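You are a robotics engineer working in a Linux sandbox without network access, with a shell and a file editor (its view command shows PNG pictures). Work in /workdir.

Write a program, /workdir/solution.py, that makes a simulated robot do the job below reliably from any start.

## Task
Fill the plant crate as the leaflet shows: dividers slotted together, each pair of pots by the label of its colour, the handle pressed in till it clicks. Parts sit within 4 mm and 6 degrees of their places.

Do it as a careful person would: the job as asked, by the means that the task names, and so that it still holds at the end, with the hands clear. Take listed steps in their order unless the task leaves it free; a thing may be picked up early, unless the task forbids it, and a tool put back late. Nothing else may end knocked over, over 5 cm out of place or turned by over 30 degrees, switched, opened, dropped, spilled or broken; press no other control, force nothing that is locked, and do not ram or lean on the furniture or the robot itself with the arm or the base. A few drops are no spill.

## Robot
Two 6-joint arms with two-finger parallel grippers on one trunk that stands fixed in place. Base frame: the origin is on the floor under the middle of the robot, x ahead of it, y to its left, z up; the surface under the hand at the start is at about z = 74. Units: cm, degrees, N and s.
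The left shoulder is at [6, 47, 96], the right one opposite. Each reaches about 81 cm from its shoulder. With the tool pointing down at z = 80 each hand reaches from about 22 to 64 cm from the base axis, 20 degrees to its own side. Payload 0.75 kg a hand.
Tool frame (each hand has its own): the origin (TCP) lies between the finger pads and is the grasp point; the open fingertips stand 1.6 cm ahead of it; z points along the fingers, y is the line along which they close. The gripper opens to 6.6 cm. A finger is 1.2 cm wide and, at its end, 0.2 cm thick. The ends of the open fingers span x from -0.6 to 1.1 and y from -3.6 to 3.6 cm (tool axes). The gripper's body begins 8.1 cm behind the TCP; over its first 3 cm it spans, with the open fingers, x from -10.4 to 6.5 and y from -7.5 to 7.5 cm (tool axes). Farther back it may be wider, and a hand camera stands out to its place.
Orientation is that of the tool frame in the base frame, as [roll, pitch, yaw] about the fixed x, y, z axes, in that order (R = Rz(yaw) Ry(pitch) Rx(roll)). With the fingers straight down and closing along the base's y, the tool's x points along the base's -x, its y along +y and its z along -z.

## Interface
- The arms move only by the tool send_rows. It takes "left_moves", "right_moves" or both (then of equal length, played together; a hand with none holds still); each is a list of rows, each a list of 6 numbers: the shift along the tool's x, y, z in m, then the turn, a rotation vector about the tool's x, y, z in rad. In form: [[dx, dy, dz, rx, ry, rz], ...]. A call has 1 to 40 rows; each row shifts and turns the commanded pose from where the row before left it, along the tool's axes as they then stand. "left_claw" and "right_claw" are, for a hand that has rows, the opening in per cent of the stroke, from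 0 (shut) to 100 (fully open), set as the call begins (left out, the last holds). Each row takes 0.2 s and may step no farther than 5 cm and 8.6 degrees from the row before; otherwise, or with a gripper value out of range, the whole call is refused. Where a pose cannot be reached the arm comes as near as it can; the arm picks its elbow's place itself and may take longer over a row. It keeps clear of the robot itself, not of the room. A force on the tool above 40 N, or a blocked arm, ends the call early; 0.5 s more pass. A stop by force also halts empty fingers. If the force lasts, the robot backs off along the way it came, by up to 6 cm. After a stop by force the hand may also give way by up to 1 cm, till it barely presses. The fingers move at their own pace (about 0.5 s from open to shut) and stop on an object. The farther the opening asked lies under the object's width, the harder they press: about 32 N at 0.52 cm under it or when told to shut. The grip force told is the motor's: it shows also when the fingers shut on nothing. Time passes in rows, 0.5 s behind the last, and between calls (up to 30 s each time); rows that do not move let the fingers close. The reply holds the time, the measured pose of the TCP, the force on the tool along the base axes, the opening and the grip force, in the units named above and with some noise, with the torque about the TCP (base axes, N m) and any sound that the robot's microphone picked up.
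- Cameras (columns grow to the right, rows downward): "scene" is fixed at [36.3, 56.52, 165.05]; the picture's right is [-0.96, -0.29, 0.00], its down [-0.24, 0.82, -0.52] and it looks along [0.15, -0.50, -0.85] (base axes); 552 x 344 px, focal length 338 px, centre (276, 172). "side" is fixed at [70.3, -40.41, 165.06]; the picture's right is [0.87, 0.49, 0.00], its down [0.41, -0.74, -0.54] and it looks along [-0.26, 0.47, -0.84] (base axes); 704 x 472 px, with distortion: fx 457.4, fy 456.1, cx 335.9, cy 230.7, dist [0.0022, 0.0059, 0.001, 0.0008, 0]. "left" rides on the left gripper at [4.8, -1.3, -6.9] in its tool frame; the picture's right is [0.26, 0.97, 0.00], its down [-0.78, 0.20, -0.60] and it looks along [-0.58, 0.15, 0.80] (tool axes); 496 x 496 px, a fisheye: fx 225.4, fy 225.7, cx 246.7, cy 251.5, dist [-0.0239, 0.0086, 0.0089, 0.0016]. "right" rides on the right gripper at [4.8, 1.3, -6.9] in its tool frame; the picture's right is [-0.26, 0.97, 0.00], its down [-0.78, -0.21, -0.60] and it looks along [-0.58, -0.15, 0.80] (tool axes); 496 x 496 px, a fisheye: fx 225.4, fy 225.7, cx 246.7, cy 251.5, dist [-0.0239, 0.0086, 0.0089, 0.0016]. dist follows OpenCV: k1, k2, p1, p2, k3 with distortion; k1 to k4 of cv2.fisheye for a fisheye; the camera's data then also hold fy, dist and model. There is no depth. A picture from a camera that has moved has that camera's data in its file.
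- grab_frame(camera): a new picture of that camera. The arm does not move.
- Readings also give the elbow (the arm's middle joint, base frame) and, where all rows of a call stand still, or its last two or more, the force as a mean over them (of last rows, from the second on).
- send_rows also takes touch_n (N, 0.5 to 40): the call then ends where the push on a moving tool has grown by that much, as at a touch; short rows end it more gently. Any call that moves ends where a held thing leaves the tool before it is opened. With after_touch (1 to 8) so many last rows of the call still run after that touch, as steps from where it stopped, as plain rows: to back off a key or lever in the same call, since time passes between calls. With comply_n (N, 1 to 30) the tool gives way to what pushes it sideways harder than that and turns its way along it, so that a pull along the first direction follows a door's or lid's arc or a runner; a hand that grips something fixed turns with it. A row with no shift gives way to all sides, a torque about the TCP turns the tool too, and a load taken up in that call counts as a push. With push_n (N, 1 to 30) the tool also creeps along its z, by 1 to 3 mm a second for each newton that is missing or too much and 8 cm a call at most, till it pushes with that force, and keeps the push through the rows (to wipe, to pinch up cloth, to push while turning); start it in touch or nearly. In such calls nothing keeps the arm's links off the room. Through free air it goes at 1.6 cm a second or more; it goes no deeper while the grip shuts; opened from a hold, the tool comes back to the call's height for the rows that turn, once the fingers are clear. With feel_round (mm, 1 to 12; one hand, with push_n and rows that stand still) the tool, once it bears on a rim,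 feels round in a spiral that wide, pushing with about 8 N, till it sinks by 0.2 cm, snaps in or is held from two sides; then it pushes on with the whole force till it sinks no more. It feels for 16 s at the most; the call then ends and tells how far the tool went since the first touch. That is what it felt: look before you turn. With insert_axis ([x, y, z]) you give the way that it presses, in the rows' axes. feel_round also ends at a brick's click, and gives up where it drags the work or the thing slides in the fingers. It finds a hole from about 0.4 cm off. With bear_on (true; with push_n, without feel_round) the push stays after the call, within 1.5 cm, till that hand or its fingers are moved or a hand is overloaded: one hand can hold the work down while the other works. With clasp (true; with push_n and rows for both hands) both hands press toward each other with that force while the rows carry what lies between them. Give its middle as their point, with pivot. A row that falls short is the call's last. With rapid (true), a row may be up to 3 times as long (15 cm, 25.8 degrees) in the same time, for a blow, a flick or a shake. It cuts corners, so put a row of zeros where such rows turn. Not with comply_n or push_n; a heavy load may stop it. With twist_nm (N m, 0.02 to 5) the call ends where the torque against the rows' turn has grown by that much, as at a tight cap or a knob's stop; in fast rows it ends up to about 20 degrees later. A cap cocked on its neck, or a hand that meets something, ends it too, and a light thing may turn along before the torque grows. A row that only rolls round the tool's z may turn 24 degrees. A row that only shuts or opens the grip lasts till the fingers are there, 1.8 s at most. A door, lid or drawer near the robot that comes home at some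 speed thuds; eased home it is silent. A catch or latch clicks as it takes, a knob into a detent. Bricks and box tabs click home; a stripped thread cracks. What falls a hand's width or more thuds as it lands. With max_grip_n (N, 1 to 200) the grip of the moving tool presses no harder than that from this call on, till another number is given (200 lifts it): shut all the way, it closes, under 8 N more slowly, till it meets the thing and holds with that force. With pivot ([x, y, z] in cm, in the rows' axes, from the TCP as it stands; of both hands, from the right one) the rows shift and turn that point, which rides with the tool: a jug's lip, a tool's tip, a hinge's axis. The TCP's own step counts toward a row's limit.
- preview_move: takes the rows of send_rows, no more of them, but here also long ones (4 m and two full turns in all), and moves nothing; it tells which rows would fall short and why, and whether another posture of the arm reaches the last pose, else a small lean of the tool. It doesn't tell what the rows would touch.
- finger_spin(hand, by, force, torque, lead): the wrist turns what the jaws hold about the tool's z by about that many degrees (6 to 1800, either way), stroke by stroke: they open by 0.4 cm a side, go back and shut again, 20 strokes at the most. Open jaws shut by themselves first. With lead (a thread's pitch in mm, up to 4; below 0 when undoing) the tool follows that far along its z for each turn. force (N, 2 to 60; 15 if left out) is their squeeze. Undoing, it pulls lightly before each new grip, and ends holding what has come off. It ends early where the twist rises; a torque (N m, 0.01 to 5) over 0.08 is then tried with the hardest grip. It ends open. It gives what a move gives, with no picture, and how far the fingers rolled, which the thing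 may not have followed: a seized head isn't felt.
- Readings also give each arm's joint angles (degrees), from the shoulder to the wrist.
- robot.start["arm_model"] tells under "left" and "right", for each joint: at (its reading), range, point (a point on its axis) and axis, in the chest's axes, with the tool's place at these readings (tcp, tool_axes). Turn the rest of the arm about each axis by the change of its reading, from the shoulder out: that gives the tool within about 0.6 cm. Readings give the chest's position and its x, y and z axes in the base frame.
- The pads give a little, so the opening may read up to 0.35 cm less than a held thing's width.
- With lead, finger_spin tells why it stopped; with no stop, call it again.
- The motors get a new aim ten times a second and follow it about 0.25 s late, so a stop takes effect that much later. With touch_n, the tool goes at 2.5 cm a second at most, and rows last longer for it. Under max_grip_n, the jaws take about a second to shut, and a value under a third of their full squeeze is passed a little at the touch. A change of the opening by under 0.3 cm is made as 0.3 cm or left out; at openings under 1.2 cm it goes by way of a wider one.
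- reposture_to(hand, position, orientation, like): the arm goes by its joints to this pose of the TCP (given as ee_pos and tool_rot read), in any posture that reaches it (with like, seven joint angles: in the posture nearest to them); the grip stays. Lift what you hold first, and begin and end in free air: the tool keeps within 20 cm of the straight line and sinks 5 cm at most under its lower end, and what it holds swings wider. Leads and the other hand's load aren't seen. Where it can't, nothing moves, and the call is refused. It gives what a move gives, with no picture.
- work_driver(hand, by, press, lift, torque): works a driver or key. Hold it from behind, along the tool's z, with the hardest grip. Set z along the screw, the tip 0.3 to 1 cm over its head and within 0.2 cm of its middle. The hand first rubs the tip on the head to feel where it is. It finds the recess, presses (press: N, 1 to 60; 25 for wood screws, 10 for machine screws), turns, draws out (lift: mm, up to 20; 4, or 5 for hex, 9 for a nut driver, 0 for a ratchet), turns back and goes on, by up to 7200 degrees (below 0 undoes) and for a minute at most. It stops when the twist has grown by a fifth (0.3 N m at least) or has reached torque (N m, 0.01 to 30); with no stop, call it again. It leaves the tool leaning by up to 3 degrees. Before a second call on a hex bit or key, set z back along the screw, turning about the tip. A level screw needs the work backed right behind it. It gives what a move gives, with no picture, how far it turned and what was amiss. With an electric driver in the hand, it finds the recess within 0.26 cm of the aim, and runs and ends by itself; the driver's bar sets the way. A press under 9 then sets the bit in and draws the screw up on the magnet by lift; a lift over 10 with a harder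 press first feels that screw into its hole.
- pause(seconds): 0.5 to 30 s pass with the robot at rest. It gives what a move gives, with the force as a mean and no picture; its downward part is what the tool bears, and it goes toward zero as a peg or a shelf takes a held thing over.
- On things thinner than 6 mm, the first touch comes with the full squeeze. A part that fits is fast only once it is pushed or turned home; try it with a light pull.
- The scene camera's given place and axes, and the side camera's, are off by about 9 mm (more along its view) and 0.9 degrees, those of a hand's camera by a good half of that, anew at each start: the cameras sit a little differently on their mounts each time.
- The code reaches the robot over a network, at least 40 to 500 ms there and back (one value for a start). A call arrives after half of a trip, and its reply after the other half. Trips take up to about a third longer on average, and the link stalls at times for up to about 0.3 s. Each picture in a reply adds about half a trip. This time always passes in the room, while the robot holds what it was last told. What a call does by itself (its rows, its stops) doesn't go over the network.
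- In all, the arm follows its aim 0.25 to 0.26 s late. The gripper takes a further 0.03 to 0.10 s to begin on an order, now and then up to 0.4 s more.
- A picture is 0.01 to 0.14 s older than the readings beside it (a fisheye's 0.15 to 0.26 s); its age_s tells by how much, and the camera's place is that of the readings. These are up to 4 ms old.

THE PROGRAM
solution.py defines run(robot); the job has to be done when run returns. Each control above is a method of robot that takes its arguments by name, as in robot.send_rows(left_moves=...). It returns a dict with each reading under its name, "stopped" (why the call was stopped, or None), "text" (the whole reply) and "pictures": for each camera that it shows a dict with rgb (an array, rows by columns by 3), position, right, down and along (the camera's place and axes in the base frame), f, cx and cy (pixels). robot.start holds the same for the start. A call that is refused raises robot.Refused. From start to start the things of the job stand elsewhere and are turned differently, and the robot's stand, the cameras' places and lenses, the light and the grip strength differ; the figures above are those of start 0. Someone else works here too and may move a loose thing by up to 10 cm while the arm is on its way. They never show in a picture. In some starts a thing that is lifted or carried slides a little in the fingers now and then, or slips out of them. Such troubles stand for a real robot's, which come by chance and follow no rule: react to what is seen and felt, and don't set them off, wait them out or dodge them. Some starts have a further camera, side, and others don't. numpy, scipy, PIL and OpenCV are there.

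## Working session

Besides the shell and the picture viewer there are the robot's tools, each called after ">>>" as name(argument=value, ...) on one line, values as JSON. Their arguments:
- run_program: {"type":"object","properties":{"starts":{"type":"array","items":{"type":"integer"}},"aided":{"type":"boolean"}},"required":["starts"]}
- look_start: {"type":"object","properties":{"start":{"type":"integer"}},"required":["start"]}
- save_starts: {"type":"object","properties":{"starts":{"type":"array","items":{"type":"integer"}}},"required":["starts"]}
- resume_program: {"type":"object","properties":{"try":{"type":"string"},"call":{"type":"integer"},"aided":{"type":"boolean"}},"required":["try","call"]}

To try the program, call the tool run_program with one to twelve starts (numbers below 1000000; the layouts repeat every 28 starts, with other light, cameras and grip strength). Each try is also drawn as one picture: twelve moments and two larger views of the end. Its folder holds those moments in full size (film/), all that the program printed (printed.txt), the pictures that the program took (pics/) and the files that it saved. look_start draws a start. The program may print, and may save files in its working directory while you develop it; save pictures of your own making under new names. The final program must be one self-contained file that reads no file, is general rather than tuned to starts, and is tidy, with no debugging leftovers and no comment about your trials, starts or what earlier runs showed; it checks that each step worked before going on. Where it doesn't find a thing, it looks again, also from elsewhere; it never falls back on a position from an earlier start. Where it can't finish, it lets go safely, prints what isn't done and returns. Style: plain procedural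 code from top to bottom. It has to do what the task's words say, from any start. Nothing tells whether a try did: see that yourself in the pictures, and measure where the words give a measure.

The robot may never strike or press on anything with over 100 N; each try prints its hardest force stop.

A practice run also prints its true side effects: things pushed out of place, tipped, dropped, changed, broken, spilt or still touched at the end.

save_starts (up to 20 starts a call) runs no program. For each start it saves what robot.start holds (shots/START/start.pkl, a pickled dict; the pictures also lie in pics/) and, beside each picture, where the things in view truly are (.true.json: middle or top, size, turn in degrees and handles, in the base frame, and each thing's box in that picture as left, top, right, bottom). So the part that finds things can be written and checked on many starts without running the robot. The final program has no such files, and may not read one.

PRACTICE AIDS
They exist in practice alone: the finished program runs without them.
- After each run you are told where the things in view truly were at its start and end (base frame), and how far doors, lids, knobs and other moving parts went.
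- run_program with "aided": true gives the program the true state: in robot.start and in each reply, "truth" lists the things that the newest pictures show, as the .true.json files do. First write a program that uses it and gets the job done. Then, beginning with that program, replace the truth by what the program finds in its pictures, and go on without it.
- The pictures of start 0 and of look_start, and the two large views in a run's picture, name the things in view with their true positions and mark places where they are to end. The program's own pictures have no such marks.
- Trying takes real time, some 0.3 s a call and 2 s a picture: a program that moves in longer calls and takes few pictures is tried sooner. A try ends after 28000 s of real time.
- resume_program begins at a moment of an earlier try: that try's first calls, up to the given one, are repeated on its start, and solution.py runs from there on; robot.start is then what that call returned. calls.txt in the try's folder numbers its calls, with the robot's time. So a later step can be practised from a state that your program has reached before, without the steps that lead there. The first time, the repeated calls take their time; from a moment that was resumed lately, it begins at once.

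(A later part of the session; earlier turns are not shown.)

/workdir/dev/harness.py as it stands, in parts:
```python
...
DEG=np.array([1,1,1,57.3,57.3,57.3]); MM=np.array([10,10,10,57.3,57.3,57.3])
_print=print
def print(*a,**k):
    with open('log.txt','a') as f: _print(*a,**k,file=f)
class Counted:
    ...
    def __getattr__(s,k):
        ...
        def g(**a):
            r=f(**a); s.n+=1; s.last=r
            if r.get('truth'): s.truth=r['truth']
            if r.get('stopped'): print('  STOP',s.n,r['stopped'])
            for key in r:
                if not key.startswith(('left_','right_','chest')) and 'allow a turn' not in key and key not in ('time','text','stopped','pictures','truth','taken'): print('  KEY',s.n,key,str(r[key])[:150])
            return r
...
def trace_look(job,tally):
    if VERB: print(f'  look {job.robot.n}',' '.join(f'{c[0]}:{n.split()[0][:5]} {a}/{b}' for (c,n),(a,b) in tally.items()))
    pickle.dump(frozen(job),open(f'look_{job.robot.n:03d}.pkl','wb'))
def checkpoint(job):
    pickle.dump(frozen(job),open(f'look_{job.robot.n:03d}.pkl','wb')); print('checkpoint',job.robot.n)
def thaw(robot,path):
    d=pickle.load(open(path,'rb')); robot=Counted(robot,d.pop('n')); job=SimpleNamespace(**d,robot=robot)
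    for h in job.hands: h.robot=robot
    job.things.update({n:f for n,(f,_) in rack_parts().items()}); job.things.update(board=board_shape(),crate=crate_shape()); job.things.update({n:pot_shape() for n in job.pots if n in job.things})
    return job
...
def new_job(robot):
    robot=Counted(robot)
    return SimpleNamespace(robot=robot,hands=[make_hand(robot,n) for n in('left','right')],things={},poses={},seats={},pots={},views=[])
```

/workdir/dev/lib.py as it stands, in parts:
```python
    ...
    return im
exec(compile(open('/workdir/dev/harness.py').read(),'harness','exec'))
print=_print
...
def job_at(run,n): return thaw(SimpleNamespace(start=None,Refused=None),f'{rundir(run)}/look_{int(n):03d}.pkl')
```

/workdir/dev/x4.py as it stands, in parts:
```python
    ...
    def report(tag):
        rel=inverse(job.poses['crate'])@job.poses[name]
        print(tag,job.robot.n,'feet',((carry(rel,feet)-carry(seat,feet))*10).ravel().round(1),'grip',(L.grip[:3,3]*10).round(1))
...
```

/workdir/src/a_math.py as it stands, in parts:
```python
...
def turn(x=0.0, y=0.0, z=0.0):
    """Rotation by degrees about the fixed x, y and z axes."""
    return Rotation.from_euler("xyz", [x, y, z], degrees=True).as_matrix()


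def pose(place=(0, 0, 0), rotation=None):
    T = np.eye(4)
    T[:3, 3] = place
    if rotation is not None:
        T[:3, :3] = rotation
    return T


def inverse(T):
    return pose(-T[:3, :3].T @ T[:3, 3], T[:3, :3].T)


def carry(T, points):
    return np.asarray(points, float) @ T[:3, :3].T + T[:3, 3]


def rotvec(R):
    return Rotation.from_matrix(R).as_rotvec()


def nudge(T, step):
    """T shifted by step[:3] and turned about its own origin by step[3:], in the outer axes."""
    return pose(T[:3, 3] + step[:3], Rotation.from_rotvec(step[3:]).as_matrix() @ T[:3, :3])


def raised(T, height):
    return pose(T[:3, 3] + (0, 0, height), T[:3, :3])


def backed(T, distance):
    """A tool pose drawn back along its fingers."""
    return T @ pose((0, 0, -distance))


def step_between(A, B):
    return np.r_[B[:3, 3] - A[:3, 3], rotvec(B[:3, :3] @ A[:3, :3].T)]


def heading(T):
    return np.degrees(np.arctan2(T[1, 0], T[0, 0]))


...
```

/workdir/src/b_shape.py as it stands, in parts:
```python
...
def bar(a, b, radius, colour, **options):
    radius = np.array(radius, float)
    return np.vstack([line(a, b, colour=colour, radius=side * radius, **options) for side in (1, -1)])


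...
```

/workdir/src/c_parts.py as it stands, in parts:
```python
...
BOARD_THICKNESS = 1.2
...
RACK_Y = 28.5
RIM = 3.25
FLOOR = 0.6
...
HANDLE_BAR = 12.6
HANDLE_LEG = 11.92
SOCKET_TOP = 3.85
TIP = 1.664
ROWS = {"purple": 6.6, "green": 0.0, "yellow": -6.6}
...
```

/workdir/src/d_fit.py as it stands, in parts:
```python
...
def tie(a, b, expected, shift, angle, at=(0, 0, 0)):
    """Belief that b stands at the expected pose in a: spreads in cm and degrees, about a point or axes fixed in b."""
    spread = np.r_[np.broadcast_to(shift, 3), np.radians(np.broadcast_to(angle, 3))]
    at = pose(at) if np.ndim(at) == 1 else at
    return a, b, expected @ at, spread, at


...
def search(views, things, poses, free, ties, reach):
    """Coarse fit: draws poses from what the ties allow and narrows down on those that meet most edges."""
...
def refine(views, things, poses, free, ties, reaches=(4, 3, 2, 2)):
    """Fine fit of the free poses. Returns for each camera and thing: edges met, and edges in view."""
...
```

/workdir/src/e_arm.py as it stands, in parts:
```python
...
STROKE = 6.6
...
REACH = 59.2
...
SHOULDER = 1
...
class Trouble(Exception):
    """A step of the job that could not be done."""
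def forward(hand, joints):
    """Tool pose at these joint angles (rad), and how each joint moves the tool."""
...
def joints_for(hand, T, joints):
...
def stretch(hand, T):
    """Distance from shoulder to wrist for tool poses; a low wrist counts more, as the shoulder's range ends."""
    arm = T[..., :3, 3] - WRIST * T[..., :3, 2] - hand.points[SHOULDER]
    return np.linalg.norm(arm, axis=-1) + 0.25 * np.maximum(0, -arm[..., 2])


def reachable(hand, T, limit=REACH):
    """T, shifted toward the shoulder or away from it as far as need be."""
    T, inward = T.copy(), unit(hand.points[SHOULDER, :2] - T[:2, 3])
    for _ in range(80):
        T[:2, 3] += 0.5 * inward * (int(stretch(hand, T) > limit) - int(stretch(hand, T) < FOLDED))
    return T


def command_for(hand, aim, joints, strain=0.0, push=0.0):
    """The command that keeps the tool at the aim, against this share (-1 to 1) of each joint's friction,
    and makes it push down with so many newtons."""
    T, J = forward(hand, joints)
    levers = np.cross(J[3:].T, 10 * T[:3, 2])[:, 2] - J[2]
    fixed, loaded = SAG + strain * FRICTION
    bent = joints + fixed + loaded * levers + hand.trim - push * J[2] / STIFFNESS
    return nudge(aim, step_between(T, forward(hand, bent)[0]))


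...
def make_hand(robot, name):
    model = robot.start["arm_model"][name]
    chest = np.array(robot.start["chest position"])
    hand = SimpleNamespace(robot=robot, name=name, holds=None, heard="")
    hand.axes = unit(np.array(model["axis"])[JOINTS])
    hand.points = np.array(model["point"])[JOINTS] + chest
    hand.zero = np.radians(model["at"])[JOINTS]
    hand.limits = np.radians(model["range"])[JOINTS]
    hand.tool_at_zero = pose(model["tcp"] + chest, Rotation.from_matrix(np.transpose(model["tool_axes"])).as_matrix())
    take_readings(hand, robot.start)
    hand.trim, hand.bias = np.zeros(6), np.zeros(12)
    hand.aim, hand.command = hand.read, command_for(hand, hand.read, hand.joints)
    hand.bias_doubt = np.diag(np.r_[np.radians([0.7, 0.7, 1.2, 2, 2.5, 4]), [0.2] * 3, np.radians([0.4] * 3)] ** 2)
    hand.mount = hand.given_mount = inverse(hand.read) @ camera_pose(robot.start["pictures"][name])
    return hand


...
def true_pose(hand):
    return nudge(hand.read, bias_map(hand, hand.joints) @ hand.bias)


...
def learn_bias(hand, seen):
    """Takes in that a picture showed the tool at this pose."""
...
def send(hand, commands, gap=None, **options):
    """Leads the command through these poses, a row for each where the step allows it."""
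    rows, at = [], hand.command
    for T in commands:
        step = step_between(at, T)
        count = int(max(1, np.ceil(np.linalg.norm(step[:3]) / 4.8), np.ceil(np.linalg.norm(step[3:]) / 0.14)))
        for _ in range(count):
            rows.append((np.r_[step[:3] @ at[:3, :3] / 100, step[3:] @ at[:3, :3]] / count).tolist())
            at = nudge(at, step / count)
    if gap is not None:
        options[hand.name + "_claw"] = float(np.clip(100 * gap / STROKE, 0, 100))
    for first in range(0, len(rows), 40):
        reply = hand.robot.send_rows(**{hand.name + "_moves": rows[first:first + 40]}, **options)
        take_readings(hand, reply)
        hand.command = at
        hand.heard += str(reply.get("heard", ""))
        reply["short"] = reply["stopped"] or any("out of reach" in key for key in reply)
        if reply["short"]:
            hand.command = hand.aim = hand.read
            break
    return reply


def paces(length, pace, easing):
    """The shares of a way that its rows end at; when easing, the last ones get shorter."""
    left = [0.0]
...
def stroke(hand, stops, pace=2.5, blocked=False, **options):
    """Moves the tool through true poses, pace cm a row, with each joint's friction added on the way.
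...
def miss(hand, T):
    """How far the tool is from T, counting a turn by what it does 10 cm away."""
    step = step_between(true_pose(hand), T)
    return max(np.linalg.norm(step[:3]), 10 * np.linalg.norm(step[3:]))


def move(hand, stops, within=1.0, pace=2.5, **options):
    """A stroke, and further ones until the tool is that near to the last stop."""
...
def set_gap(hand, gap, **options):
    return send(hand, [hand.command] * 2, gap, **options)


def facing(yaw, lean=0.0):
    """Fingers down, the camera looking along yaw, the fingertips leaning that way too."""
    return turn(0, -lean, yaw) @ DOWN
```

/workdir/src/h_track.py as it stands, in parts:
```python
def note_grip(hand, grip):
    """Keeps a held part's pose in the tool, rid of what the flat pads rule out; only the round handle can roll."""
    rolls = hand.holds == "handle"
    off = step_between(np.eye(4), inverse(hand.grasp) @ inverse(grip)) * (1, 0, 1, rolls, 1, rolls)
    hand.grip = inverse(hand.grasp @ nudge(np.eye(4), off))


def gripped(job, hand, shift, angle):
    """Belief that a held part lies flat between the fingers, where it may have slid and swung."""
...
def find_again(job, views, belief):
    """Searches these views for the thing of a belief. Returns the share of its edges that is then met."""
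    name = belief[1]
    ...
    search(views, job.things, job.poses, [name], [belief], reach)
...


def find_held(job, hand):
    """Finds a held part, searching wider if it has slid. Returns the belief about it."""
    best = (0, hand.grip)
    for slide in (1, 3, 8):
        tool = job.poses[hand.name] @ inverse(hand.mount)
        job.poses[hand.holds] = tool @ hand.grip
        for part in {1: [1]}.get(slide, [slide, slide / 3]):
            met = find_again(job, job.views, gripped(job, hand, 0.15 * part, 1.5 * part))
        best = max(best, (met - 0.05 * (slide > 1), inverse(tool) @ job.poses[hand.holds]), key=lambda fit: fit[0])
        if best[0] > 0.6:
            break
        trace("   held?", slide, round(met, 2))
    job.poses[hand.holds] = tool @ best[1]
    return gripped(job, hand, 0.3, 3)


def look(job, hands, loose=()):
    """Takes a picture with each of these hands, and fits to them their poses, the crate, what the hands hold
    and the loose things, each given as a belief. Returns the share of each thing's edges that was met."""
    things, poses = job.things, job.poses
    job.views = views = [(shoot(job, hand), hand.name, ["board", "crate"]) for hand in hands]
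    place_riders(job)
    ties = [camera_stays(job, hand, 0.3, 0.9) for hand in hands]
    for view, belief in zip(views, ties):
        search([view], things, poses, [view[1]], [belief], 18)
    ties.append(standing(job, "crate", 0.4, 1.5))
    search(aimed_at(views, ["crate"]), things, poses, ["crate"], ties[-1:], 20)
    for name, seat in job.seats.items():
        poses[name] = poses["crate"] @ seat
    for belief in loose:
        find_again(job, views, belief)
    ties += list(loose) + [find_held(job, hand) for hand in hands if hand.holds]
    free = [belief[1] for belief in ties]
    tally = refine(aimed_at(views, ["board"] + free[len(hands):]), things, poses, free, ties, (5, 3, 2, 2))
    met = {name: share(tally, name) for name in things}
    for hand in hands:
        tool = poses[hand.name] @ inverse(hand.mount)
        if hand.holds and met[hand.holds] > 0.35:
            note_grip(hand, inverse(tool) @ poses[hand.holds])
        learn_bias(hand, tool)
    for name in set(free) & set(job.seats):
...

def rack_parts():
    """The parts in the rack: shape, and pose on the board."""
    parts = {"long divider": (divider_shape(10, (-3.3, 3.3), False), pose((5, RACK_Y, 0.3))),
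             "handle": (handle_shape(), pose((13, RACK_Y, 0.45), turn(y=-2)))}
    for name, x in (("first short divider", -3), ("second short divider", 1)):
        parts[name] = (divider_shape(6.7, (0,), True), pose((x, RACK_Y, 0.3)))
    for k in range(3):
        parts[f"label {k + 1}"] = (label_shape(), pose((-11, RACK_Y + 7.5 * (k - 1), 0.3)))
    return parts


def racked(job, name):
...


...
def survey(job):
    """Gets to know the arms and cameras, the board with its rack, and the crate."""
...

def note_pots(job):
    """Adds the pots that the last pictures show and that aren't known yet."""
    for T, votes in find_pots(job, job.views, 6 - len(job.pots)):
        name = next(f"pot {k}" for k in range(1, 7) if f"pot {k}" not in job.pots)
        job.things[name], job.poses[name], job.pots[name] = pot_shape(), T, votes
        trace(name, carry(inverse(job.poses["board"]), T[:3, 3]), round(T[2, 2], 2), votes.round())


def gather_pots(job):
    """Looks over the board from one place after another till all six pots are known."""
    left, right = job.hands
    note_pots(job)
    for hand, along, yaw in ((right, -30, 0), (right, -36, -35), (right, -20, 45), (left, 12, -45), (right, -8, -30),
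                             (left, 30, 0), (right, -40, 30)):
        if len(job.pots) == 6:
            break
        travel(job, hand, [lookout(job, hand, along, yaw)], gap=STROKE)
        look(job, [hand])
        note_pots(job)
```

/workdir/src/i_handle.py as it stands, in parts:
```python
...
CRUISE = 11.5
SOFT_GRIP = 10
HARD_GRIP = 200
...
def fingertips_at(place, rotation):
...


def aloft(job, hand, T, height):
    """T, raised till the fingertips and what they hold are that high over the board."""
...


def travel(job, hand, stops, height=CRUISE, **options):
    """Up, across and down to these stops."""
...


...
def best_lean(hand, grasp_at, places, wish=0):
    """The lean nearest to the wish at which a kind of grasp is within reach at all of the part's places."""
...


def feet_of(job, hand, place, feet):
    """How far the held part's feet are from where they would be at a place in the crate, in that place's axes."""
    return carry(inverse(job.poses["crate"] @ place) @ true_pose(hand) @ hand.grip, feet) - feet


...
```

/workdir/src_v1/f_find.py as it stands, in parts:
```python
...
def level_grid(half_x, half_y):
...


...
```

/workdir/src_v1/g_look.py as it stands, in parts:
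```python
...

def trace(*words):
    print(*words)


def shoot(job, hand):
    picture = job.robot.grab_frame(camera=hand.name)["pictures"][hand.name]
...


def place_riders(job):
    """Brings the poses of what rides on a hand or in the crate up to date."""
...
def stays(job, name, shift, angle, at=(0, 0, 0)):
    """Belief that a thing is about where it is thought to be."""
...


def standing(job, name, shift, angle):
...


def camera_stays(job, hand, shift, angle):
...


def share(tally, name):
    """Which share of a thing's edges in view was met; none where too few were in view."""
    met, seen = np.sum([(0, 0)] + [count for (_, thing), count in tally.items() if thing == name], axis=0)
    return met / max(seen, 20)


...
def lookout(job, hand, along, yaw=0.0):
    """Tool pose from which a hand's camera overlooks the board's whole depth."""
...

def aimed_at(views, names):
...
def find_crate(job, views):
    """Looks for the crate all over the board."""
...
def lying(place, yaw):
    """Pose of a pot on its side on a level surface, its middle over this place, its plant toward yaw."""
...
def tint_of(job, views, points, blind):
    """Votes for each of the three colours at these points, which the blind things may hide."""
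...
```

```bash
cd /workdir && cp -r src src_v2 && python3 - <<'E'
p='src/e_arm.py'; s=open(p).read()
s=s.replace('''        if reply["short"]:
            hand.command = hand.aim = hand.read
            break
    return reply
''','''        if reply["short"]:
            hand.command = hand.aim = hand.read
            break
    if hand.holds and hand.gap < 0.5 * hand.held_gap:
        hand.lost, hand.holds = hand.holds, None
        raise Trouble(f"the {hand.lost} slipped out of the fingers")
    return reply
''')
s=s.replace('holds=None, heard="")','holds=None, lost=None, heard="")')
s=s.replace('''def command_for(''','''def attainable(hand, T):
    """Whether the joints' ranges allow this pose of the tool."""
    return np.abs(step_between(forward(hand, joints_for(hand, T, hand.zero))[0], T)).max() < 0.02


def command_for(''')
open(p,'w').write(s)

p='src/c_parts.py'; s=open(p).read()
s+='''

def gripper_points(gap):
    """Points all over the outside of the fingers, the camera and the front of the gripper's body."""
    slices = ((-0.2, 0.8, 0.2, TIP), (-0.8, 1.1, 0.9, 0), (-1.5, 1.5, 1.8, -2), (-2.2, 2.4, 4, -4))
    return np.array([(x, s * (gap / 2 + thick), z) for s in (1, -1) for x0, x1, thick, z in slices for x in (x0, x1)]
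                    + [(x, y, -5.5) for x in (3.5, 6.5) for y in (-3, 0, 3)]
                    + [(x, y, -8.1) for x in np.linspace(-10.4, 6.5, 7) for y in np.linspace(-7.5, 7.5, 7)])
'''
open(p,'w').write(s)

p='src/g_look.py'; s=open(p).read()
s=s.replace('''def share(tally, name):
    """Which share of a thing's edges in view was met; none where too few were in view."""
    met, seen = np.sum([(0, 0)] + [count for (_, thing), count in tally.items() if thing == name], axis=0)
    return met / max(seen, 20)
''','''def counts(tally, name):
    return np.sum([(0, 0)] + [count for (_, thing), count in tally.items() if thing == name], axis=0)


def share(tally, name):
    """Which share of a thing's edges in view was met; less where only a few were in view."""
    met, seen = counts(tally, name)
    return met / max(seen, 20)
''')
open(p,'w').write(s)

p='src/h_track.py'; s=open(p).read()
a=s.index('def find_held('); b=s.index('def rack_parts')
s=s[:a]+'''def find_held(job, hand):
    """Finds a held part, searching wider if it has slid. Returns the belief about it."""
    name, tool = hand.holds, job.poses[hand.name] @ inverse(hand.mount)
    best = (0, tool @ hand.grip)
    for slides in ((1,), (3, 1), (8, 2.5)):
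        job.poses[name] = tool @ hand.grip
        for slide in slides:
            met = find_again(job, job.views, gripped(job, hand, 0.15 * slide, 1.5 * slide))
        best = max(best, (met - 0.02 * slides[0], job.poses[name]), key=lambda fit: fit[0])
        if best[0] > 0.5:
            break
        trace("   held?", slides, round(met, 2))
    job.poses[name] = best[1]
    return gripped(job, hand, 0.2, 2)


def find_scene(job, hands):
    """Fits the cameras and the crate to the last pictures; a crate that has been moved is looked for afresh.
    Returns the beliefs about them."""
    things, poses, views = job.things, job.poses, job.views
    cameras, expected = [hand.name for hand in hands], dict(poses)
    ties = [camera_stays(job, hand, 0.3, 0.9) for hand in hands] + [standing(job, "crate", 0.4, 1.5)]
    for view, belief in zip(views, ties):
        search([view], things, poses, [view[1]], [belief], 18)
    search(aimed_at(views, ["crate"]), things, poses, ["crate"], ties[-1:], 20)
    met, seen = counts(refine(views, things, poses, cameras + ["crate"], ties, (5, 3)), "crate")
    if seen > 50 and met < 0.4 * seen:
        fitted = dict(poses)
        poses.update(expected)
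        refine(aimed_at(views, ["board"]), things, poses, cameras, ties[:-1], (12, 8, 5, 3))
        if find_crate(job, views) < 0.55:
            poses.update(fitted)
        trace("   CRATE?", met, seen, step_between(expected["crate"], poses["crate"]) * DEG)
        ties[-1] = standing(job, "crate", 0.4, 1.5)
    for name, seat in job.seats.items():
        poses[name] = poses["crate"] @ seat
    return ties


def look(job, hands, loose=()):
    """Takes a picture with each of these hands, and fits to them their poses, the crate, what the hands hold
    and the loose things, each given as a belief. Returns the share of each thing's edges that was met."""
    things, poses = job.things, job.poses
    job.views = views = [(shoot(job, hand), hand.name, ["board", "crate"]) for hand in hands]
    place_riders(job)
    ties = find_scene(job, hands) + list(loose)
    for belief in loose:
        find_again(job, views, belief)
    ties += [find_held(job, hand) for hand in hands if hand.holds]
    free = [belief[1] for belief in ties]
    tally = refine(aimed_at(views, ["board"] + free[len(hands):]), things, poses, free, ties, (4, 3, 2, 2))
    met = {name: share(tally, name) for name in things}
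    for hand in hands:
        tool = poses[hand.name] @ inverse(hand.mount)
        if hand.holds and met[hand.holds] > 0.35:
            trace_slide(hand, inverse(tool) @ poses[hand.holds])
            note_grip(hand, inverse(tool) @ poses[hand.holds])
        found, seen = np.sum([tally.get((hand.name, name), (0, 0)) for name in ("board", "crate")], axis=0)
        if found > max(15, 0.4 * seen):
            learn_bias(hand, tool)
    for name in set(free) & set(job.seats):
        if met[name] > 0.35:
            job.seats[name] = inverse(poses["crate"]) @ poses[name]
    place_riders(job)
    trace_look(job, tally)
    return met


'''+s[b:]
s=s.replace('''        look(job, [hand])
        note_pots(job)
''','''        look(job, [hand])
        note_pots(job)
    if len(job.pots) < 6:
        raise Trouble("not all six pots are to be seen")
''')
s=s.replace('''def note_pots(job):''','''def forget(job, name):
    for record in (job.things, job.poses, job.seats, job.pots):
        record.pop(name, None)


def note_pots(job):''')
s=s.replace('''    note_pots(job)
    for hand, along, yaw in ((right, -30, 0), (right, -36, -35), (right, -20, 45), (left, 12, -45), (right, -8, -30),
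                             (left, 30, 0), (right, -40, 30)):
''','''    note_pots(job)
    for hand, along, yaw in ((right, -30, 0), (right, -36, -35), (right, -20, 45), (left, 16, -45), (right, -12, -20),
                             (left, 30, 0), (right, -40, 30)):
''')
open(p,'w').write(s)

p='src/i_handle.py'; s=open(p).read()
a=s.index('def feet_of')
s=s[:a]+'''def clearance(job, points, but):
    """About how far these points stay from the board and from all known things but those named."""
    least = points[:, 2].min() - job.poses["board"][2, 3] + BOARD_THICKNESS / 2
    for name in set(job.things) - {"left", "right", *but}:
        local = carry(inverse(job.poses[name]), points)
        least = min([least] + [(local @ planes[:, :3].T + planes[:, 3]).max(1).min()
                               for planes, _ in job.things[name]["solids"]])
    return least


def holding_at(job, hand, place, offset=(0, 0, 0), tilt=None, pivot=np.zeros(3)):
    """Tool pose with the held part so far off a place in the crate, and tilted about a point of its own."""
    return job.poses["crate"] @ place @ pose(pivot + offset, tilt) @ pose(-pivot) @ inverse(hand.grip)


def feet_of(job, hand, place, feet):
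    """How far the held part's feet are from where they would be at a place in the crate, in that place's axes."""
    return carry(inverse(job.poses["crate"] @ place) @ true_pose(hand) @ hand.grip, feet) - feet


def take(job, hand, name, grasp, belief, gap, width, force, height=CRUISE, tip=np.eye(4)):
    """Finds a part near its known place and shuts the fingers on it."""
    hover = reachable(hand, backed(job.poses[name] @ tip @ grasp, 4.5), REACH + 0.5)
    travel(job, hand, [hover], height, gap=gap)
    job.seats.pop(name, None)
    for _ in range(2):
        if look(job, [hand], [belief(job, name)])[name] < 0.4:
            hand.lost = name
            raise Trouble(f"the {name} is not where it was")
        T = job.poses[name] @ tip @ grasp
        if np.linalg.norm(carry(inverse(T), true_pose(hand)[:3, 3])[:2]) < 1.2:
            break
        move(hand, [reachable(hand, backed(T, 4.5), REACH + 0.5)], 0.5, 1.5)
    move(hand, [backed(T, 2.5), T], 0.3, 1.0)
    trace("   grasp miss", step_between(T, true_pose(hand)) * MM)
    if miss(hand, T) < 0.8:
        set_gap(hand, 0, max_grip_n=force)
        trace("   gap", hand.gap)
    if abs(hand.gap - width) > 0.13 + 0.05 * width:
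        let_go(job, hand, gap)
        raise Trouble(f"the fingers missed the {name}")
    hand.holds, hand.held_gap, hand.grasp = name, hand.gap, grasp
    note_grip(hand, inverse(true_pose(hand)) @ job.poses[name])
    look(job, [hand])


def let_go(job, hand, gap, back=4.5):
    """Opens the fingers and draws them back."""
    place_riders(job)
    hand.holds, hand.aim = None, hand.read
    set_gap(hand, gap)
    T = true_pose(hand)
    stroke(hand, [backed(T, 1.5), reachable(hand, backed(T, back), REACH + 0.5)], [0.8, 2.0])


def seated(job, name, shift, angle):
    return tie("crate", name, job.seats[name], shift, angle)


def leave_in(job, hand, gap, eyes, shift, angle):
    """Lets go of a part in the crate and finds how it stands there."""
    name = hand.holds
    job.seats[name] = inverse(job.poses["crate"]) @ true_pose(hand) @ hand.grip
    let_go(job, hand, gap)
    if look(job, eyes, [seated(job, name, shift, angle)])[name] < 0.35:
        hand.lost = name
        raise Trouble(f"the {name} is not to be seen in the crate")


def off_seat(job, name, seat, points):
    """How far these points of a part in the crate are from their places, in the axes of its seat."""
    return carry(inverse(seat) @ job.seats[name], points) - points


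def free_spots(job, hand, near, but, room):
    """Places on the board with so much room around them and within the hand's reach, the nearest first."""
    spots = carry(job.poses["board"], level_grid(12, 38)[::3, ::3].reshape(-1, 3))
    far = np.linalg.norm(spots - hand.points[SHOULDER], axis=1)
    spots = sorted(spots[(far > 42) & (far < 66)], key=lambda spot: np.linalg.norm(spot - near))
    return (spot for spot in spots if from_crate(job.poses["crate"], spot) > room
            and clearance(job, np.array([spot + (0, 0, room + 1)]), but) > room - 1e-6
            and all(np.linalg.norm(spot - job.poses[name][:3, 3]) > room + 3.5 for name in set(job.pots) - set(but)))


def set_down(job, hand, place, gap):
    """Sets the held part down on the board."""
    travel(job, hand, [raised(place, 1.5) @ inverse(hand.grip)], 7.0 if hand.holds in job.pots else CRUISE)
    look(job, [hand])
    stroke(hand, [raised(place, -0.25) @ inverse(hand.grip)], 0.5, True)
    name = hand.holds
    let_go(job, hand, gap)
    job.poses[name] = place

'''
open(p,'w').write(s)
E
cat > src/j_task.py <<'E'

# ---------------------------------------------------------------- grasps and seats

CELLS = [(colour, pose((x, y, FLOOR))) for colour, y in ROWS.items() for x in (3.3, -3.3)]
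SOCKET_DEPTH = 2.2
POT_WIDTH = 4.42


def short_grasp(lean):
    return fingertips_at((0, 2.0, 0.9), facing(-90, lean))


def long_grasp(lean):
    return fingertips_at((0, 5.2, 1.35), facing(-90, lean))


def label_grasp(lean):
    return fingertips_at((0, lean / 50, 6.6 + lean / 60), facing(-90, lean))


def wall_grasp(lean):
    return fingertips_at((-6.96, min(5.0, lean / 3), RIM - 1.6), facing(-90, lean))


def handle_grasp(lean):
    return pose((0, 1.0, HANDLE_BAR), turn(y=-lean) @ facing(-90, -4)) @ pose((-0.28, 0, -0.2))


def press_grasp(lean):
    """The fingertips astride the handle's bar."""
    return pose((0, 0, HANDLE_BAR + 0.85), facing(-90, lean)) @ pose((-0.775 if lean > 0 else 0.2, 0, -TIP))


def pot_grasp(lean):
    return pose((0, 0, 3.9), facing(0, lean)) @ pose((-0.2, 0, -0.8))


def short_seat(y):
    return pose((0, y, FLOOR), turn(z=90))


def label_seat(colour):
    return pose((6.97, ROWS[colour], FLOOR))


def turned_to(hand, T, yaw=0.0):
    """An upright pot's pose, turned so that its x points away from the hand's shoulder, or by yaw beside that."""
    away = T[:2, 3] - hand.points[SHOULDER, :2]
    return pose(T[:3, 3], turn(z=np.degrees(np.arctan2(away[1], away[0])) + yaw - heading(T)) @ T[:3, :3])


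# ---------------------------------------------------------------- pots


def upright(job, name):
    return job.poses[name][2, 2] > 0.9


def pot_stays(job, name):
    level = pose((0, 0, 2.2), job.poses[name][:3, :3].T @ job.poses["board"][:3, :3])
    return stays(job, name, (0.6, 0.6, 0.02), (0.05, 0.05, 0.1 if upright(job, name) else 8), level)


def room_for(job, name, T, gap):
    return clearance(job, carry(T, gripper_points(gap)), [name])


def pick_pot(job, hand, name, place):
    """Takes an upright pot by its rim, with a lean that also reaches that place, from a side that leaves room."""
    gap, options = 5.8 if from_crate(job.poses["crate"], job.poses[name][:3, 3]) < 1 else STROKE, []
    for yaw in range(-60, 61, 15):
        T = turned_to(hand, job.poses[name], yaw)
        lean = best_lean(hand, pot_grasp, [T, place], 10)
        cramped = max(0, 0.7 - room_for(job, name, T @ pot_grasp(lean), gap))
        beyond = max(0, stretch(hand, T @ pot_grasp(lean)) - REACH)
        options.append((abs(yaw) / 3 + abs(lean - 10) + 60 * (cramped + beyond), T, lean))
    _, job.poses[name], lean = min(options, key=lambda option: option[0])
    job.seats.pop(name, None)
    take(job, hand, name, pot_grasp(lean), pot_stays, gap, POT_WIDTH, SOFT_GRIP, 8.5)


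def pick_lying_pot(job, hand, name):
    """Takes a pot that lies on its side with a slant at which the hand can stand it up. Returns where it can."""
    T, options = job.poses[name], []
    for slant in range(35, 66, 5):
        for flip, grasp in enumerate((pot_grasp(slant), pose(rotation=turn(z=180)) @ pot_grasp(-slant))):
            ways = [T @ grasp, backed(T @ grasp, 4.5), raised(T @ grasp, 6)]
            if all(attainable(hand, way) for way in ways):
                cramped = max(0, 1.5 - room_for(job, name, T @ grasp, STROKE))
                options.append((abs(slant - 47) + 10 * flip + 30 * cramped, grasp))
    for _, grasp in sorted(options, key=lambda option: option[0]):
        for spot in free_spots(job, hand, T[:3, 3], [name], 5):
            for yaw in (0, -30, 30, -60, 60, -90, 90, -120, 120, 180):
                place = turned_to(hand, pose(spot, job.poses["board"][:3, :3]), yaw)
                swing = np.linalg.norm(rotvec(place[:3, :3] @ T[:3, :3].T))
                if (swing < 2.4 and room_for(job, name, place @ grasp, STROKE) > 1.2
                        and all(attainable(hand, way) for way in (place @ grasp, raised(place @ grasp, 7)))):
                    take(job, hand, name, grasp, pot_stays, STROKE, POT_WIDTH, SOFT_GRIP, 8.5)
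                    return place
    raise Trouble("a pot lies where the hand can't stand it up")


def stand_up(job, name):
    hand = job.hands[1]
    set_down(job, hand, pick_lying_pot(job, hand, name), STROKE)
    travel(job, hand, [reachable(hand, turned_to(hand, job.poses[name]) @ backed(pot_grasp(10), 9))])
    look(job, [hand])
    forget(job, name)
    gather_pots(job)


def park_pot(job, name, goal):
    """Sets a pot down on the nearest free spot out of the crate's way."""
    hand = job.hands[1]
    spots = free_spots(job, hand, job.poses[name][:3, 3], [name], 5)
    spot = next((spot for spot in spots if from_way(job, goal, spot) > 6), None)
    if spot is None:
        raise Trouble("there is no room for a pot beside the crate")
    place = turned_to(hand, pose(spot, job.poses["board"][:3, :3]))
    pick_pot(job, hand, name, place)
    set_down(job, hand, place, STROKE)
    if look(job, [hand], [pot_stays(job, name)])[name] < 0.4:
        hand.lost = name
        raise Trouble("a pot didn't stay where it was set down")


def pot_for(job, index):
    """The pot for a cell: each goes by its colour, and one that is in a cell keeps it."""
    names = list(job.pots)
    merit = [[job.pots[name][list(ROWS).index(colour)] / (job.pots[name].sum() + 5)
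              + 0.3 * (np.linalg.norm((job.poses["crate"] @ cell - job.poses[name])[:3, 3]) < 2)
              for name in names] for colour, cell in CELLS]
    return names[linear_sum_assignment(merit, maximize=True)[1][index]]


def pot_error(job, name, cell):
    return np.linalg.norm(off_seat(job, name, cell, np.zeros(3))[:2]) if name in job.seats else np.inf


def plant_pot(job, index):
    left, right = job.hands
    cell = CELLS[index][1]
    for name in list(job.pots):
        if not upright(job, name):
            stand_up(job, name)
    name = pot_for(job, index)
    if pot_error(job, name, cell) < 0.27:
        return
    seat = inverse(job.poses["crate"]) @ turned_to(right, job.poses["crate"] @ cell)
    pick_pot(job, right, name, job.poses["crate"] @ raised(seat, 3))
    travel(job, right, [holding_at(job, right, seat, (0, 0, 3.6))], 7.5)
    look(job, [right])
    for _ in range(3):
        move(right, [holding_at(job, right, seat, (0, 0, 0.4))], 0.2, 0.8)
        look(job, [right])
        off = feet_of(job, right, seat, np.zeros(3))
        trace("   pot over", off * 10)
        if np.linalg.norm(off[:2]) < 0.18:
            break
    stroke(right, [holding_at(job, right, seat, (0, 0, -0.15))], 0.3, True)
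    leave_in(job, right, 5.8, [right], (0.3, 0.3, 0.05), 0.3)
    trace(name, "seated", step_between(seat, job.seats[name]) * MM)
    if pot_error(job, name, cell) > 0.27:
        raise Trouble("a pot stands off the middle of its cell")


def check_pots(job):
    """Looks at all six pots in the crate, and sets right those that have been pushed."""
    left, right = job.hands
    travel(job, right, [reachable(right, turned_to(right, job.poses["crate"]) @ pose((-4, 0, 14), facing(0, 10)))],
           gap=STROKE)
    look(job, [right], [seated(job, name, (0.15, 0.15, 0.03), 0.2) for name in job.pots])
    trace("pots", [round(10 * pot_error(job, pot_for(job, k), cell), 1) for k, (_, cell) in enumerate(CELLS)])
    for index, (_, cell) in enumerate(CELLS):
        if pot_error(job, pot_for(job, index), cell) > 0.31:
            plant_pot(job, index)


# ---------------------------------------------------------------- the crate


def from_crate(crate, points):
    """How far these points are from the crate's walls and sockets, seen from above."""
    local = np.abs(carry(inverse(crate), points))[..., :2]
    return np.min([np.linalg.norm(np.maximum(local - half, 0), axis=-1) for half in ((7.5, 10.8), (1.4, 13))], axis=0)


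def from_way(job, goal, points):
    """How far these points are from the area that the crate sweeps on its way to the goal."""
    step = step_between(job.poses["crate"], goal)
    return np.min([from_crate(nudge(job.poses["crate"], step * part), points) for part in np.linspace(0, 1, 12)], axis=0)


def awkwardness(job, crate):
    """How much the hands must lean to fill the crate at this pose; up to 1 is fine."""
    left, right = job.hands
    return max(best_lean(left, short_grasp, [crate @ short_seat(-3.3)]) / 26,
               best_lean(left, label_grasp, [crate @ label_seat("yellow")]) / 34,
               best_lean(right, pot_grasp, [turned_to(right, crate @ CELLS[0][1])]) / 30, 0.6)


def work_place(job):
    """Pose of the crate on the board at which the arms reach all that goes into it without much lean."""
    board, best = job.poses["board"], (np.inf, None)
    rack = carry(board, [(x, RACK_Y - 10.5, 0) for x in (-12, -11, -10, 5)])
    for x in np.arange(-9.5, 2, 0.5):
        for y in np.arange(-10, 7, 0.5):
            for yaw in (0, 4, 8, 12):
                crate = board @ pose((x, y, 0), turn(z=yaw))
                way = np.linalg.norm(crate[:2, 3] - job.poses["crate"][:2, 3])
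                cost = awkwardness(job, crate) + 0.005 * way + 0.002 * yaw + 0.03 * max(0, -8 - x + yaw / 6)
                if cost < best[0] and from_crate(crate, rack).min() > 1.0:
                    best = (cost, crate)
    return best[1]


def watch_pose(job, crate):
    """Where the right hand is out of the way and has the crate in view."""
    return reachable(job.hands[1], crate @ pose((-9, -19, 14), facing(50, 25)))


def shift_crate(job):
    """Draws the crate by its near wall to where both arms reach it well."""
    left, right = job.hands
    goal = work_place(job)
    for name in list(job.pots):
        if from_way(job, goal, job.poses[name][:3, 3]) < 4 and not upright(job, name):
            stand_up(job, name)
        if from_way(job, goal, job.poses[name][:3, 3]) < 4:
            park_pot(job, name, goal)
    travel(job, right, [watch_pose(job, goal)], gap=STROKE)
    grasp = wall_grasp(best_lean(left, wall_grasp, [job.poses["crate"], goal]))
    travel(job, left, [reachable(left, raised(job.poses["crate"] @ grasp, 4.5), REACH + 0.5)], gap=3.6)
    expected = job.poses["crate"]
    look(job, [left, right])
    if np.abs(step_between(expected, job.poses["crate"])).max() > 1:
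        raise Trouble("the crate has been moved")
    move(left, [raised(job.poses["crate"] @ grasp, 2.5), job.poses["crate"] @ grasp], 0.35, 1.0)
    set_gap(left, 0, max_grip_n=HARD_GRIP)
    trace("   gap", left.gap)
    if abs(left.gap - 1.05) < 0.25:
        grip = inverse(true_pose(left)) @ job.poses["crate"]
        stroke(left, [raised(true_pose(left), 0.3), raised(goal, 0.3) @ inverse(grip), goal @ inverse(grip)],
               [0.3, 1.2, 0.3], True)
        now = inverse(job.poses["board"]) @ true_pose(left) @ grip
        job.poses["crate"] = job.poses["board"] @ pose((*now[:2, 3], 0), turn(z=heading(now)))
    let_go(job, left, 3.6)
    look(job, [left, right])
    trace("crate at", step_between(goal, job.poses["crate"]) * DEG, awkwardness(job, goal), awkwardness(job, job.poses["crate"]))
    if awkwardness(job, job.poses["crate"]) > max(0.9, awkwardness(job, goal) + 0.15):
        raise Trouble("the crate didn't come within reach")


# ---------------------------------------------------------------- dividers, labels and handle


def fetch(job, name, mouth, grasp_at, lean, width, gap, tip=0.0):
    """Takes a part from where it stands and brings it over its opening in the crate."""
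    left, right = job.hands
    if miss(right, watch_pose(job, job.poses["crate"])) > 3:
        travel(job, right, [watch_pose(job, job.poses["crate"])], gap=STROKE)
    if left.holds != name:
        tip = pose(rotation=turn(y=tip))
        places = [raised(job.poses[name] @ tip, 3), job.poses["crate"] @ raised(mouth, 0.6)]
        take(job, left, name, grasp_at(best_lean(left, grasp_at, places, lean)), racked, gap, width, HARD_GRIP, tip=tip)
        stroke(left, [raised(true_pose(left), 3.4)], 0.7)
    travel(job, left, [holding_at(job, left, mouth, (0, 0, 2.0))])
    look(job, [left, right])
    checkpoint(job)


def entered(job, mouth, feet):
    """Tells whether the held part's feet are in their openings."""
    look(job, job.hands)
    off = feet_of(job, job.hands[0], mouth, feet)
    trace("   entered", off.ravel() * 10)
    return off[:, 2].max() < -0.4 and np.abs(off[:, :2]).max() < 0.4


def draw_out(job, mouth, feet):
    """Lifts the held part till its feet are clear of their openings."""
    left = job.hands[0]
    left.aim = left.read
    stroke(left, [raised(true_pose(left), 1.2 - feet_of(job, left, mouth, feet)[:, 2].min())], 0.7, True)


def tip_in(job, mouth, feet, edge, sway):
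    """Tilts the held plate, sets its low edge down short of the opening, slides it across and to and fro
    so that it drops in, and stands it up."""
    left, side = job.hands[0], np.sign(edge)
    pivot, tilt = np.array([edge, 0, 0]), turn(y=15 * side)
    move(left, [holding_at(job, left, mouth, (-0.25 * side, 0, 0.6), tilt, pivot)], 0.25, 1.0)
    look(job, [left])
    trace("   hover", feet_of(job, left, mouth, feet + pivot).ravel() * 10)
    way = [(-0.25, 0, 0.3), (-0.25, 0, -0.4), (0.3, 0, -0.6), (0.25, sway, -0.7), (0.2, -sway, -0.8)]
    stops = [holding_at(job, left, mouth, (x * side, y, z), tilt, pivot) for x, y, z in way]
    stops.append(holding_at(job, left, mouth, (0.05 * side, 0, -1.2)))
    stroke(left, stops, [0.3, 0.25, 0.15, 0.2, 0.2, 0.4], True)
    return entered(job, mouth, feet)


def lower_plate(job, seat, feet):
    """Lowers the held plate, wiggling it where it catches. Tells whether it reached its seat."""
    left, wiggle = job.hands[0], []
    for attempt in range(4):
        way = wiggle + [(0, 0, -0.35 - 0.15 * attempt)]
        stroke(left, [holding_at(job, left, seat, offset) for offset in way], 0.3, True)
        look(job, job.hands)
        off = feet_of(job, left, seat, feet)
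        trace("   lowered", off.ravel() * 10)
        if off[:, 2].max() < 0.3 and off[:, 2].mean() < 0.17:
            return True
        size, depth = 0.2 + 0.05 * attempt, off[:, 2].mean() - 0.7
        wiggle = [(x * size, y * size, depth) for x, y in ((0, 1), (0, -1), (1, 0), (-1, 0), (1, 1), (-1, -1))]
    return False


def fit_plate(job, name, seat, feet, edge, sway):
    """Brings the held divider or label into its seat and leaves it there."""
    mouth = raised(seat, RIM - FLOOR)
    for _ in range(5):
        if tip_in(job, mouth, feet, edge, sway) and lower_plate(job, seat, feet):
            break
        draw_out(job, mouth, feet)
    else:
        raise Trouble(f"the {name} doesn't go in")
    leave_in(job, job.hands[0], 2.0, job.hands, (0.07, 0.07, 0.2), 1.0)
    trace(name, "seated", step_between(seat, job.seats[name]) * MM)
    if off_seat(job, name, seat, feet)[:, 2].mean() > 0.27:
        raise Trouble(f"the {name} stands too high")


def fit_divider(job, name, seat, grasp_at, half, edge, tip=0.0):
    fetch(job, name, raised(seat, RIM - FLOOR), grasp_at, 10, 0.33, 2.4, tip)
    fit_plate(job, name, seat, np.array([(0, half, 0), (0, -half, 0)]), edge, 0.3)


def fit_label(job, colour):
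    name, seat = job.labels[colour], label_seat(colour)
    fetch(job, name, raised(seat, RIM - FLOOR), label_grasp, 16, 0.22, 2.4)
    fit_plate(job, name, seat, np.zeros((1, 3)), -0.145, 0.0)


def fit_handle(job):
    """Stands the handle in its sockets."""
    left, right = job.hands
    mouth, feet = pose((0, 0, SOCKET_TOP)), np.array([(0, HANDLE_LEG, 0), (0, -HANDLE_LEG, 0)])
    fetch(job, "handle", mouth, handle_grasp, 15, 1.72, 4.5)
    for _ in range(5):
        for _ in range(3):
            move(left, [holding_at(job, left, mouth, (0, 0, 0.5))], 0.15, 0.5)
            look(job, job.hands)
            trace("   hover", feet_of(job, left, mouth, feet).ravel() * 10)
            if np.abs(feet_of(job, left, mouth, feet)[:, :2]).max() < 0.2:
                break
        stroke(left, [holding_at(job, left, mouth, (0, 0, -1.1))], 0.25, True)
        if entered(job, mouth, feet):
            break
        draw_out(job, mouth, feet)
    else:
        raise Trouble("the handle doesn't go into its sockets")
    left.heard = ""
    stroke(left, [holding_at(job, left, mouth, (0, 0, -SOCKET_DEPTH - 0.4))], 0.4, True)
    look(job, job.hands)
    leave_in(job, left, 4.5, job.hands, 0.15, 1.0)
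    trace("handle seated", step_between(raised(mouth, -SOCKET_DEPTH), job.seats["handle"]) * MM)
    if off_seat(job, "handle", mouth, feet)[:, 2].max() > -1:
        raise Trouble("the handle doesn't stand in both sockets")


def press_handle(job):
    """Presses on the handle's bar, harder and harder, till it clicks."""
    left, right = job.hands
    if "snap" in left.heard:
        return
    grasp = press_grasp(best_lean(left, press_grasp, [raised(job.poses["handle"], 2)], 5))
    move(left, [raised(job.poses["handle"] @ grasp, 2)], 0.5, 1.5, gap=1.1)
    look(job, job.hands, [seated(job, "handle", 0.1, 0.7)])
    move(left, [raised(job.poses["handle"] @ grasp, 0.4)], 0.2, 0.6)
    stroke(left, [raised(job.poses["handle"] @ grasp, -0.3)], 0.3, True)
    top = left.read
    for force in range(12, 45, 6):
        reply = send(left, [command_for(left, top, left.joints, push=force + more) for more in (-4, -2, 0, 0)])
        trace("   press", force, step_between(top, left.read) * MM, reply["left_contact_force"], left.gap)
        if "snap" in left.heard or reply["short"] or left.read[2, 3] < top[2, 3] - 2:
            break
    send(left, [command_for(left, top, left.joints, push=push) for push in (force / 2, 0)])
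    left.aim = top
    stroke(left, [raised(true_pose(left), 4)], 1.5)
    look(job, job.hands, [seated(job, "handle", 0.15, 1.0)])
    trace("handle pressed", step_between(pose((0, 0, SOCKET_TOP - SOCKET_DEPTH)), job.seats["handle"]) * MM, left.heard)
    if "snap" not in left.heard:
        raise Trouble("the handle hasn't clicked")


def label_colours(job):
    """Which label has which colour."""
    head = np.array([(0, y, z) for y in np.linspace(-1.6, 1.6, 7) for z in (6.8, 7.4, 8.0)])
    names = [name for name in job.things if name.startswith("label")]
    votes = np.array([tint_of(job, job.views, carry(job.poses[name], head),
                              ({key: thing for key, thing in job.things.items() if key != name}, job.poses))
                      for name in names])
    trace("label votes", votes.round().tolist())
    return {list(ROWS)[colour]: names[k] for k, colour in zip(*linear_sum_assignment(votes, maximize=True))}

E
cat > src/k_run.py <<'E'

# ---------------------------------------------------------------- the job


def take_stock(job):
    survey(job)
    look(job, job.hands, [racked(job, name) for name in rack_parts()])
    job.labels = label_colours(job)


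def make_way(job):
    """Takes the left hand away from the crate."""
    travel(job, job.hands[0], [lookout(job, job.hands[0], 24, -45)], gap=STROKE)


def recover(job):
    """After a step has failed: finds again what a hand has lost."""
    for hand in job.hands:
        name, hand.lost = hand.lost, None
        if name in job.pots:
            forget(job, name)
            gather_pots(job)


def persist(job, step, *details):
    """Does a step, and does it again where it fails."""
    for tries_left in range(4, -1, -1):
        try:
            recover(job)
            return step(job, *details)
        except Trouble as trouble:
            trace("TROUBLE", job.robot.n, trouble)
            checkpoint(job)
            if not tries_left:
                raise


def withdraw(job):
    """Sets down whatever the hands still hold, and lifts them clear."""
    for hand in job.hands:
        if hand.holds:
            let_go(job, hand, STROKE)
        stroke(hand, [aloft(job, hand, raised(true_pose(hand), 3), 16)])


def run(robot):
    job = new_job(robot)
    do_steps(job, 0)


def do_steps(job, first):
    steps = [("finding the kit", take_stock), ("finding the pots", gather_pots),
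             ("bringing the crate within reach", shift_crate),
             ("first short divider", fit_divider, "first short divider", short_seat(-3.3), short_grasp, 6.7, 0.2),
             ("second short divider", fit_divider, "second short divider", short_seat(3.3), short_grasp, 6.7, 0.2),
             ("long divider", fit_divider, "long divider", pose((0, 0, FLOOR)), long_grasp, 10, -0.2, -5),
             ("making way for the pots", make_way)]
    steps += [(f"{colour} pot", plant_pot, index) for index, (colour, _) in enumerate(CELLS)]
    steps += [("centring the pots", check_pots)]
    steps += [(f"{colour} label", fit_label, colour) for colour in reversed(ROWS)]
    steps += [("handle", fit_handle), ("pressing the handle home", press_handle)]
    for done, (what, *step) in enumerate(steps):
        if done < first:
            continue
        try:
            persist(job, *step)
            trace("STEP", done, what, end=" ")
            checkpoint(job)
        except (Trouble, job.robot.Refused) as trouble:
            report(f"Stopped, as {trouble}. Not done: {', '.join(step[0] for step in steps[done:])}.")
            break
    withdraw(job)
E
python3 - <<'E'
p='/workdir/dev/harness.py'; s=open(p).read()
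s+='''def report(t): _print(t); print(t)
def trace(*a,**k): print(*a,**k)
def trace_slide(hand,grip):
    d=step_between(hand.grip,grip)*MM; tcp=(inverse(grip)[:3,3]-inverse(hand.grip)[:3,3])*10
    if np.abs(tcp).max()>2.5 or np.abs(d[3:]).max()>2.5: print('   SLIDE',hand.holds,tcp,d[3:])
'''
s=s.replace("s.n+=1; s.last=r","s.n+=1; s.last=r if 'time' in r else s.last")
s=s.replace("    for h in job.hands: h.robot=robot\n","    for h in job.hands: h.robot=robot; vars(h).setdefault('heard',''); vars(h).setdefault('lost',None)\n")
open(p,'w').write(s)
p='/workdir/src/g_look.py'; s=open(p).read()
s=s.replace('''def trace(*words):
    print(*words)


''','')
open(p,'w').write(s)
E
./mk.sh && echo ok; cat > dev/t_lying.py <<'E'
from lib import *
import sys
job=job_at('027_3',12); L,R=job.hands
def take(job,hand,name,grasp,*a): print('  slant',np.degrees(np.arccos(-grasp[2,2])).round(),'flip',grasp[1,1]<0,end=' ')
for place in ((2,-47,-1.2),(-8,-47,-1.2),(-8,0,0)):
  for yaw in range(0,360,45):
    job.poses['pot 6']=job.poses['board']@lying(np.array(place),yaw); t=time.time(); print(place,yaw,end='')
    try: P=pick_lying_pot(job,R,'pot 6'); print(carry(inverse(job.poses['board']),P[:3,3]),round(heading(P)),round(time.time()-t,1))
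    except Trouble as e: print(e,round(time.time()-t,1))
E
cd dev; ls ../runs/027_start3/*.pkl | head -4; python3 t_lying.py
```

```text
ok
../runs/027_start3/look_010.pkl
../runs/027_start3/look_012.pkl
../runs/027_start3/look_015.pkl
../runs/027_start3/look_023.pkl
(2, -47, -1.2) 0Traceback (most recent call last):
  File "/workdir/dev/t_lying.py", line 8, in <module>
    try: P=pick_lying_pot(job,R,'pot 6'); print(carry(inverse(job.poses['board']),P[:3,3]),round(heading(P)),round(time.time()-t,1))
           ~~~~~~~~~~~~~~^^^^^^^^^^^^^^^
  File "/workdir/src/j_task.py", line 98, in pick_lying_pot
    take(job, hand, name, grasp, pot_stays, STROKE, POT_WIDTH, SOFT_GRIP, 8.5)
    ~~~~^^^^^^^^^^^^^^^^^^^^^^^^^^^^^^^^^^^^^^^^^^^^^^^^^^^^^^^^^^^^^^^^^^^^^^
  File "/workdir/src/i_handle.py", line 63, in take
    travel(job, hand, [hover], height, gap=gap)
    ~~~~~~^^^^^^^^^^^^^^^^^^^^^^^^^^^^^^^^^^^^^
  File "/workdir/src/i_handle.py", line 25, in travel
    return stroke(hand, way + stops, [2.5, TRAVEL] + [2.0] * len(stops), **options)
  File "/workdir/src/e_arm.py", line 175, in stroke
    reply = send(hand, commands + commands[-1:] * 2 + [command_for(hand, aim, joints)], **options)
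  File "/workdir/src/e_arm.py", line 139, in send
    reply = hand.robot.send_rows(**{hand.name + "_moves": rows[first:first + 40]}, **options)
            ^^^^^^^^^^^^^^^^^^^^
  File "harness", line 12, in __getattr__
    def start(s): return pickle.load(open(f'/workdir/shots/{s}/start.pkl','rb'))
              ^^^^^^^^^^^^^^^^^^
AttributeError: 'types.SimpleNamespace' object has no attribute 'send_rows'
```

```bash
cd /workdir/dev && sed -i 's/^for place in/import lib; lib.take=take\nfor place in/' t_lying.py && python3 t_lying.py; python3 -c "
from lib import *
job=job_at('027_3',12); print(np.degrees(job.hands[1].limits).T, np.degrees(job.hands[1].zero))"
```

```text
(2, -47, -1.2) 0  slant 60.0 flip False [-10.5 -38.    0. ] -17 0.1
(2, -47, -1.2) 45  slant 50.0 flip False [-10.5 -38.    0. ] -17 0.1
(2, -47, -1.2) 90  slant 40.0 flip False [-10.5 -38.    0. ] -17 0.1
(2, -47, -1.2) 135  slant 45.0 flip False [-10.5 -38.    0. ] 43 0.1
(2, -47, -1.2) 180  slant 45.0 flip True [-10.5 -38.    0. ] 73 0.1
(2, -47, -1.2) 225  slant 45.0 flip False [-10.5 -38.    0. ] -17 0.1
(2, -47, -1.2) 270  slant 45.0 flip False [-10.5 -38.    0. ] -17 0.1
(2, -47, -1.2) 315  slant 50.0 flip False [-10.5 -38.    0. ] -17 0.1
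(-8, -47, -1.2) 0  slant 50.0 flip False [-10.5 -38.    0. ] -17 0.1
(-8, -47, -1.2) 45  slant 50.0 flip False [-10.5 -38.    0. ] -17 0.1
(-8, -47, -1.2) 90  slant 55.0 flip False [-10.5 -38.    0. ] -17 0.1
(-8, -47, -1.2) 135  slant 45.0 flip False [-10.5 -38.    0. ] 43 0.1
(-8, -47, -1.2) 180  slant 45.0 flip True [-10.5 -38.    0. ] 73 0.1
(-8, -47, -1.2) 225  slant 45.0 flip False [-10.5 -38.    0. ] -17 0.1
(-8, -47, -1.2) 270  slant 45.0 flip False [-10.5 -38.    0. ] -17 0.1
(-8, -47, -1.2) 315  slant 45.0 flip False [-10.5 -38.    0. ] -17 0.1
(-8, 0, 0) 0a pot lies where the hand can't stand it up 0.1
(-8, 0, 0) 45a pot lies where the hand can't stand it up 0.1
(-8, 0, 0) 90a pot lies where the hand can't stand it up 0.1
(-8, 0, 0) 135a pot lies where the hand can't stand it up 0.1
(-8, 0, 0) 180  slant 45.0 flip False [-9.  -0.5  0. ] 81 0.1
(-8, 0, 0) 225  slant 45.0 flip True [-10.5  -2.    0. ] -39 0.2
(-8, 0, 0) 270  slant 50.0 flip False [-9.   2.5  0. ] 22 0.1
(-8, 0, 0) 315  slant 55.0 flip False [-9.  1.  0.] 22 0.1
[[-175. -104.    2. -175. -105. -175.]
 [ 175.   70.  178.  175.  126.  175.]] [59.63  8.9  74.43  0.21 97.42 59.57]
```

```bash
cd /workdir; ls runs/027_start3/film; ls runs/027_start3/pics | tail -4; cat runs/027_start3/printed.txt | head; tail -3 runs/027_start3/calls.txt; du -sh runs; df -h . | tail -1
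```

```text
00_0s.png
01_26s.png
02_44s.png
03_74s.png
04_106s.png
05_127s.png
06_166s.png
07_196s.png
08_246s.png
09_313s.png
10_373s.png
11_444s.png
300_left.json
300_left.png
301_right.json
301_right.png
260 443.1 s send_rows
261 443.2 s grab_frame
262 443.4 s grab_frame
1.2G	runs
/dev/vda        252G  3.0G   79G   4% /
```

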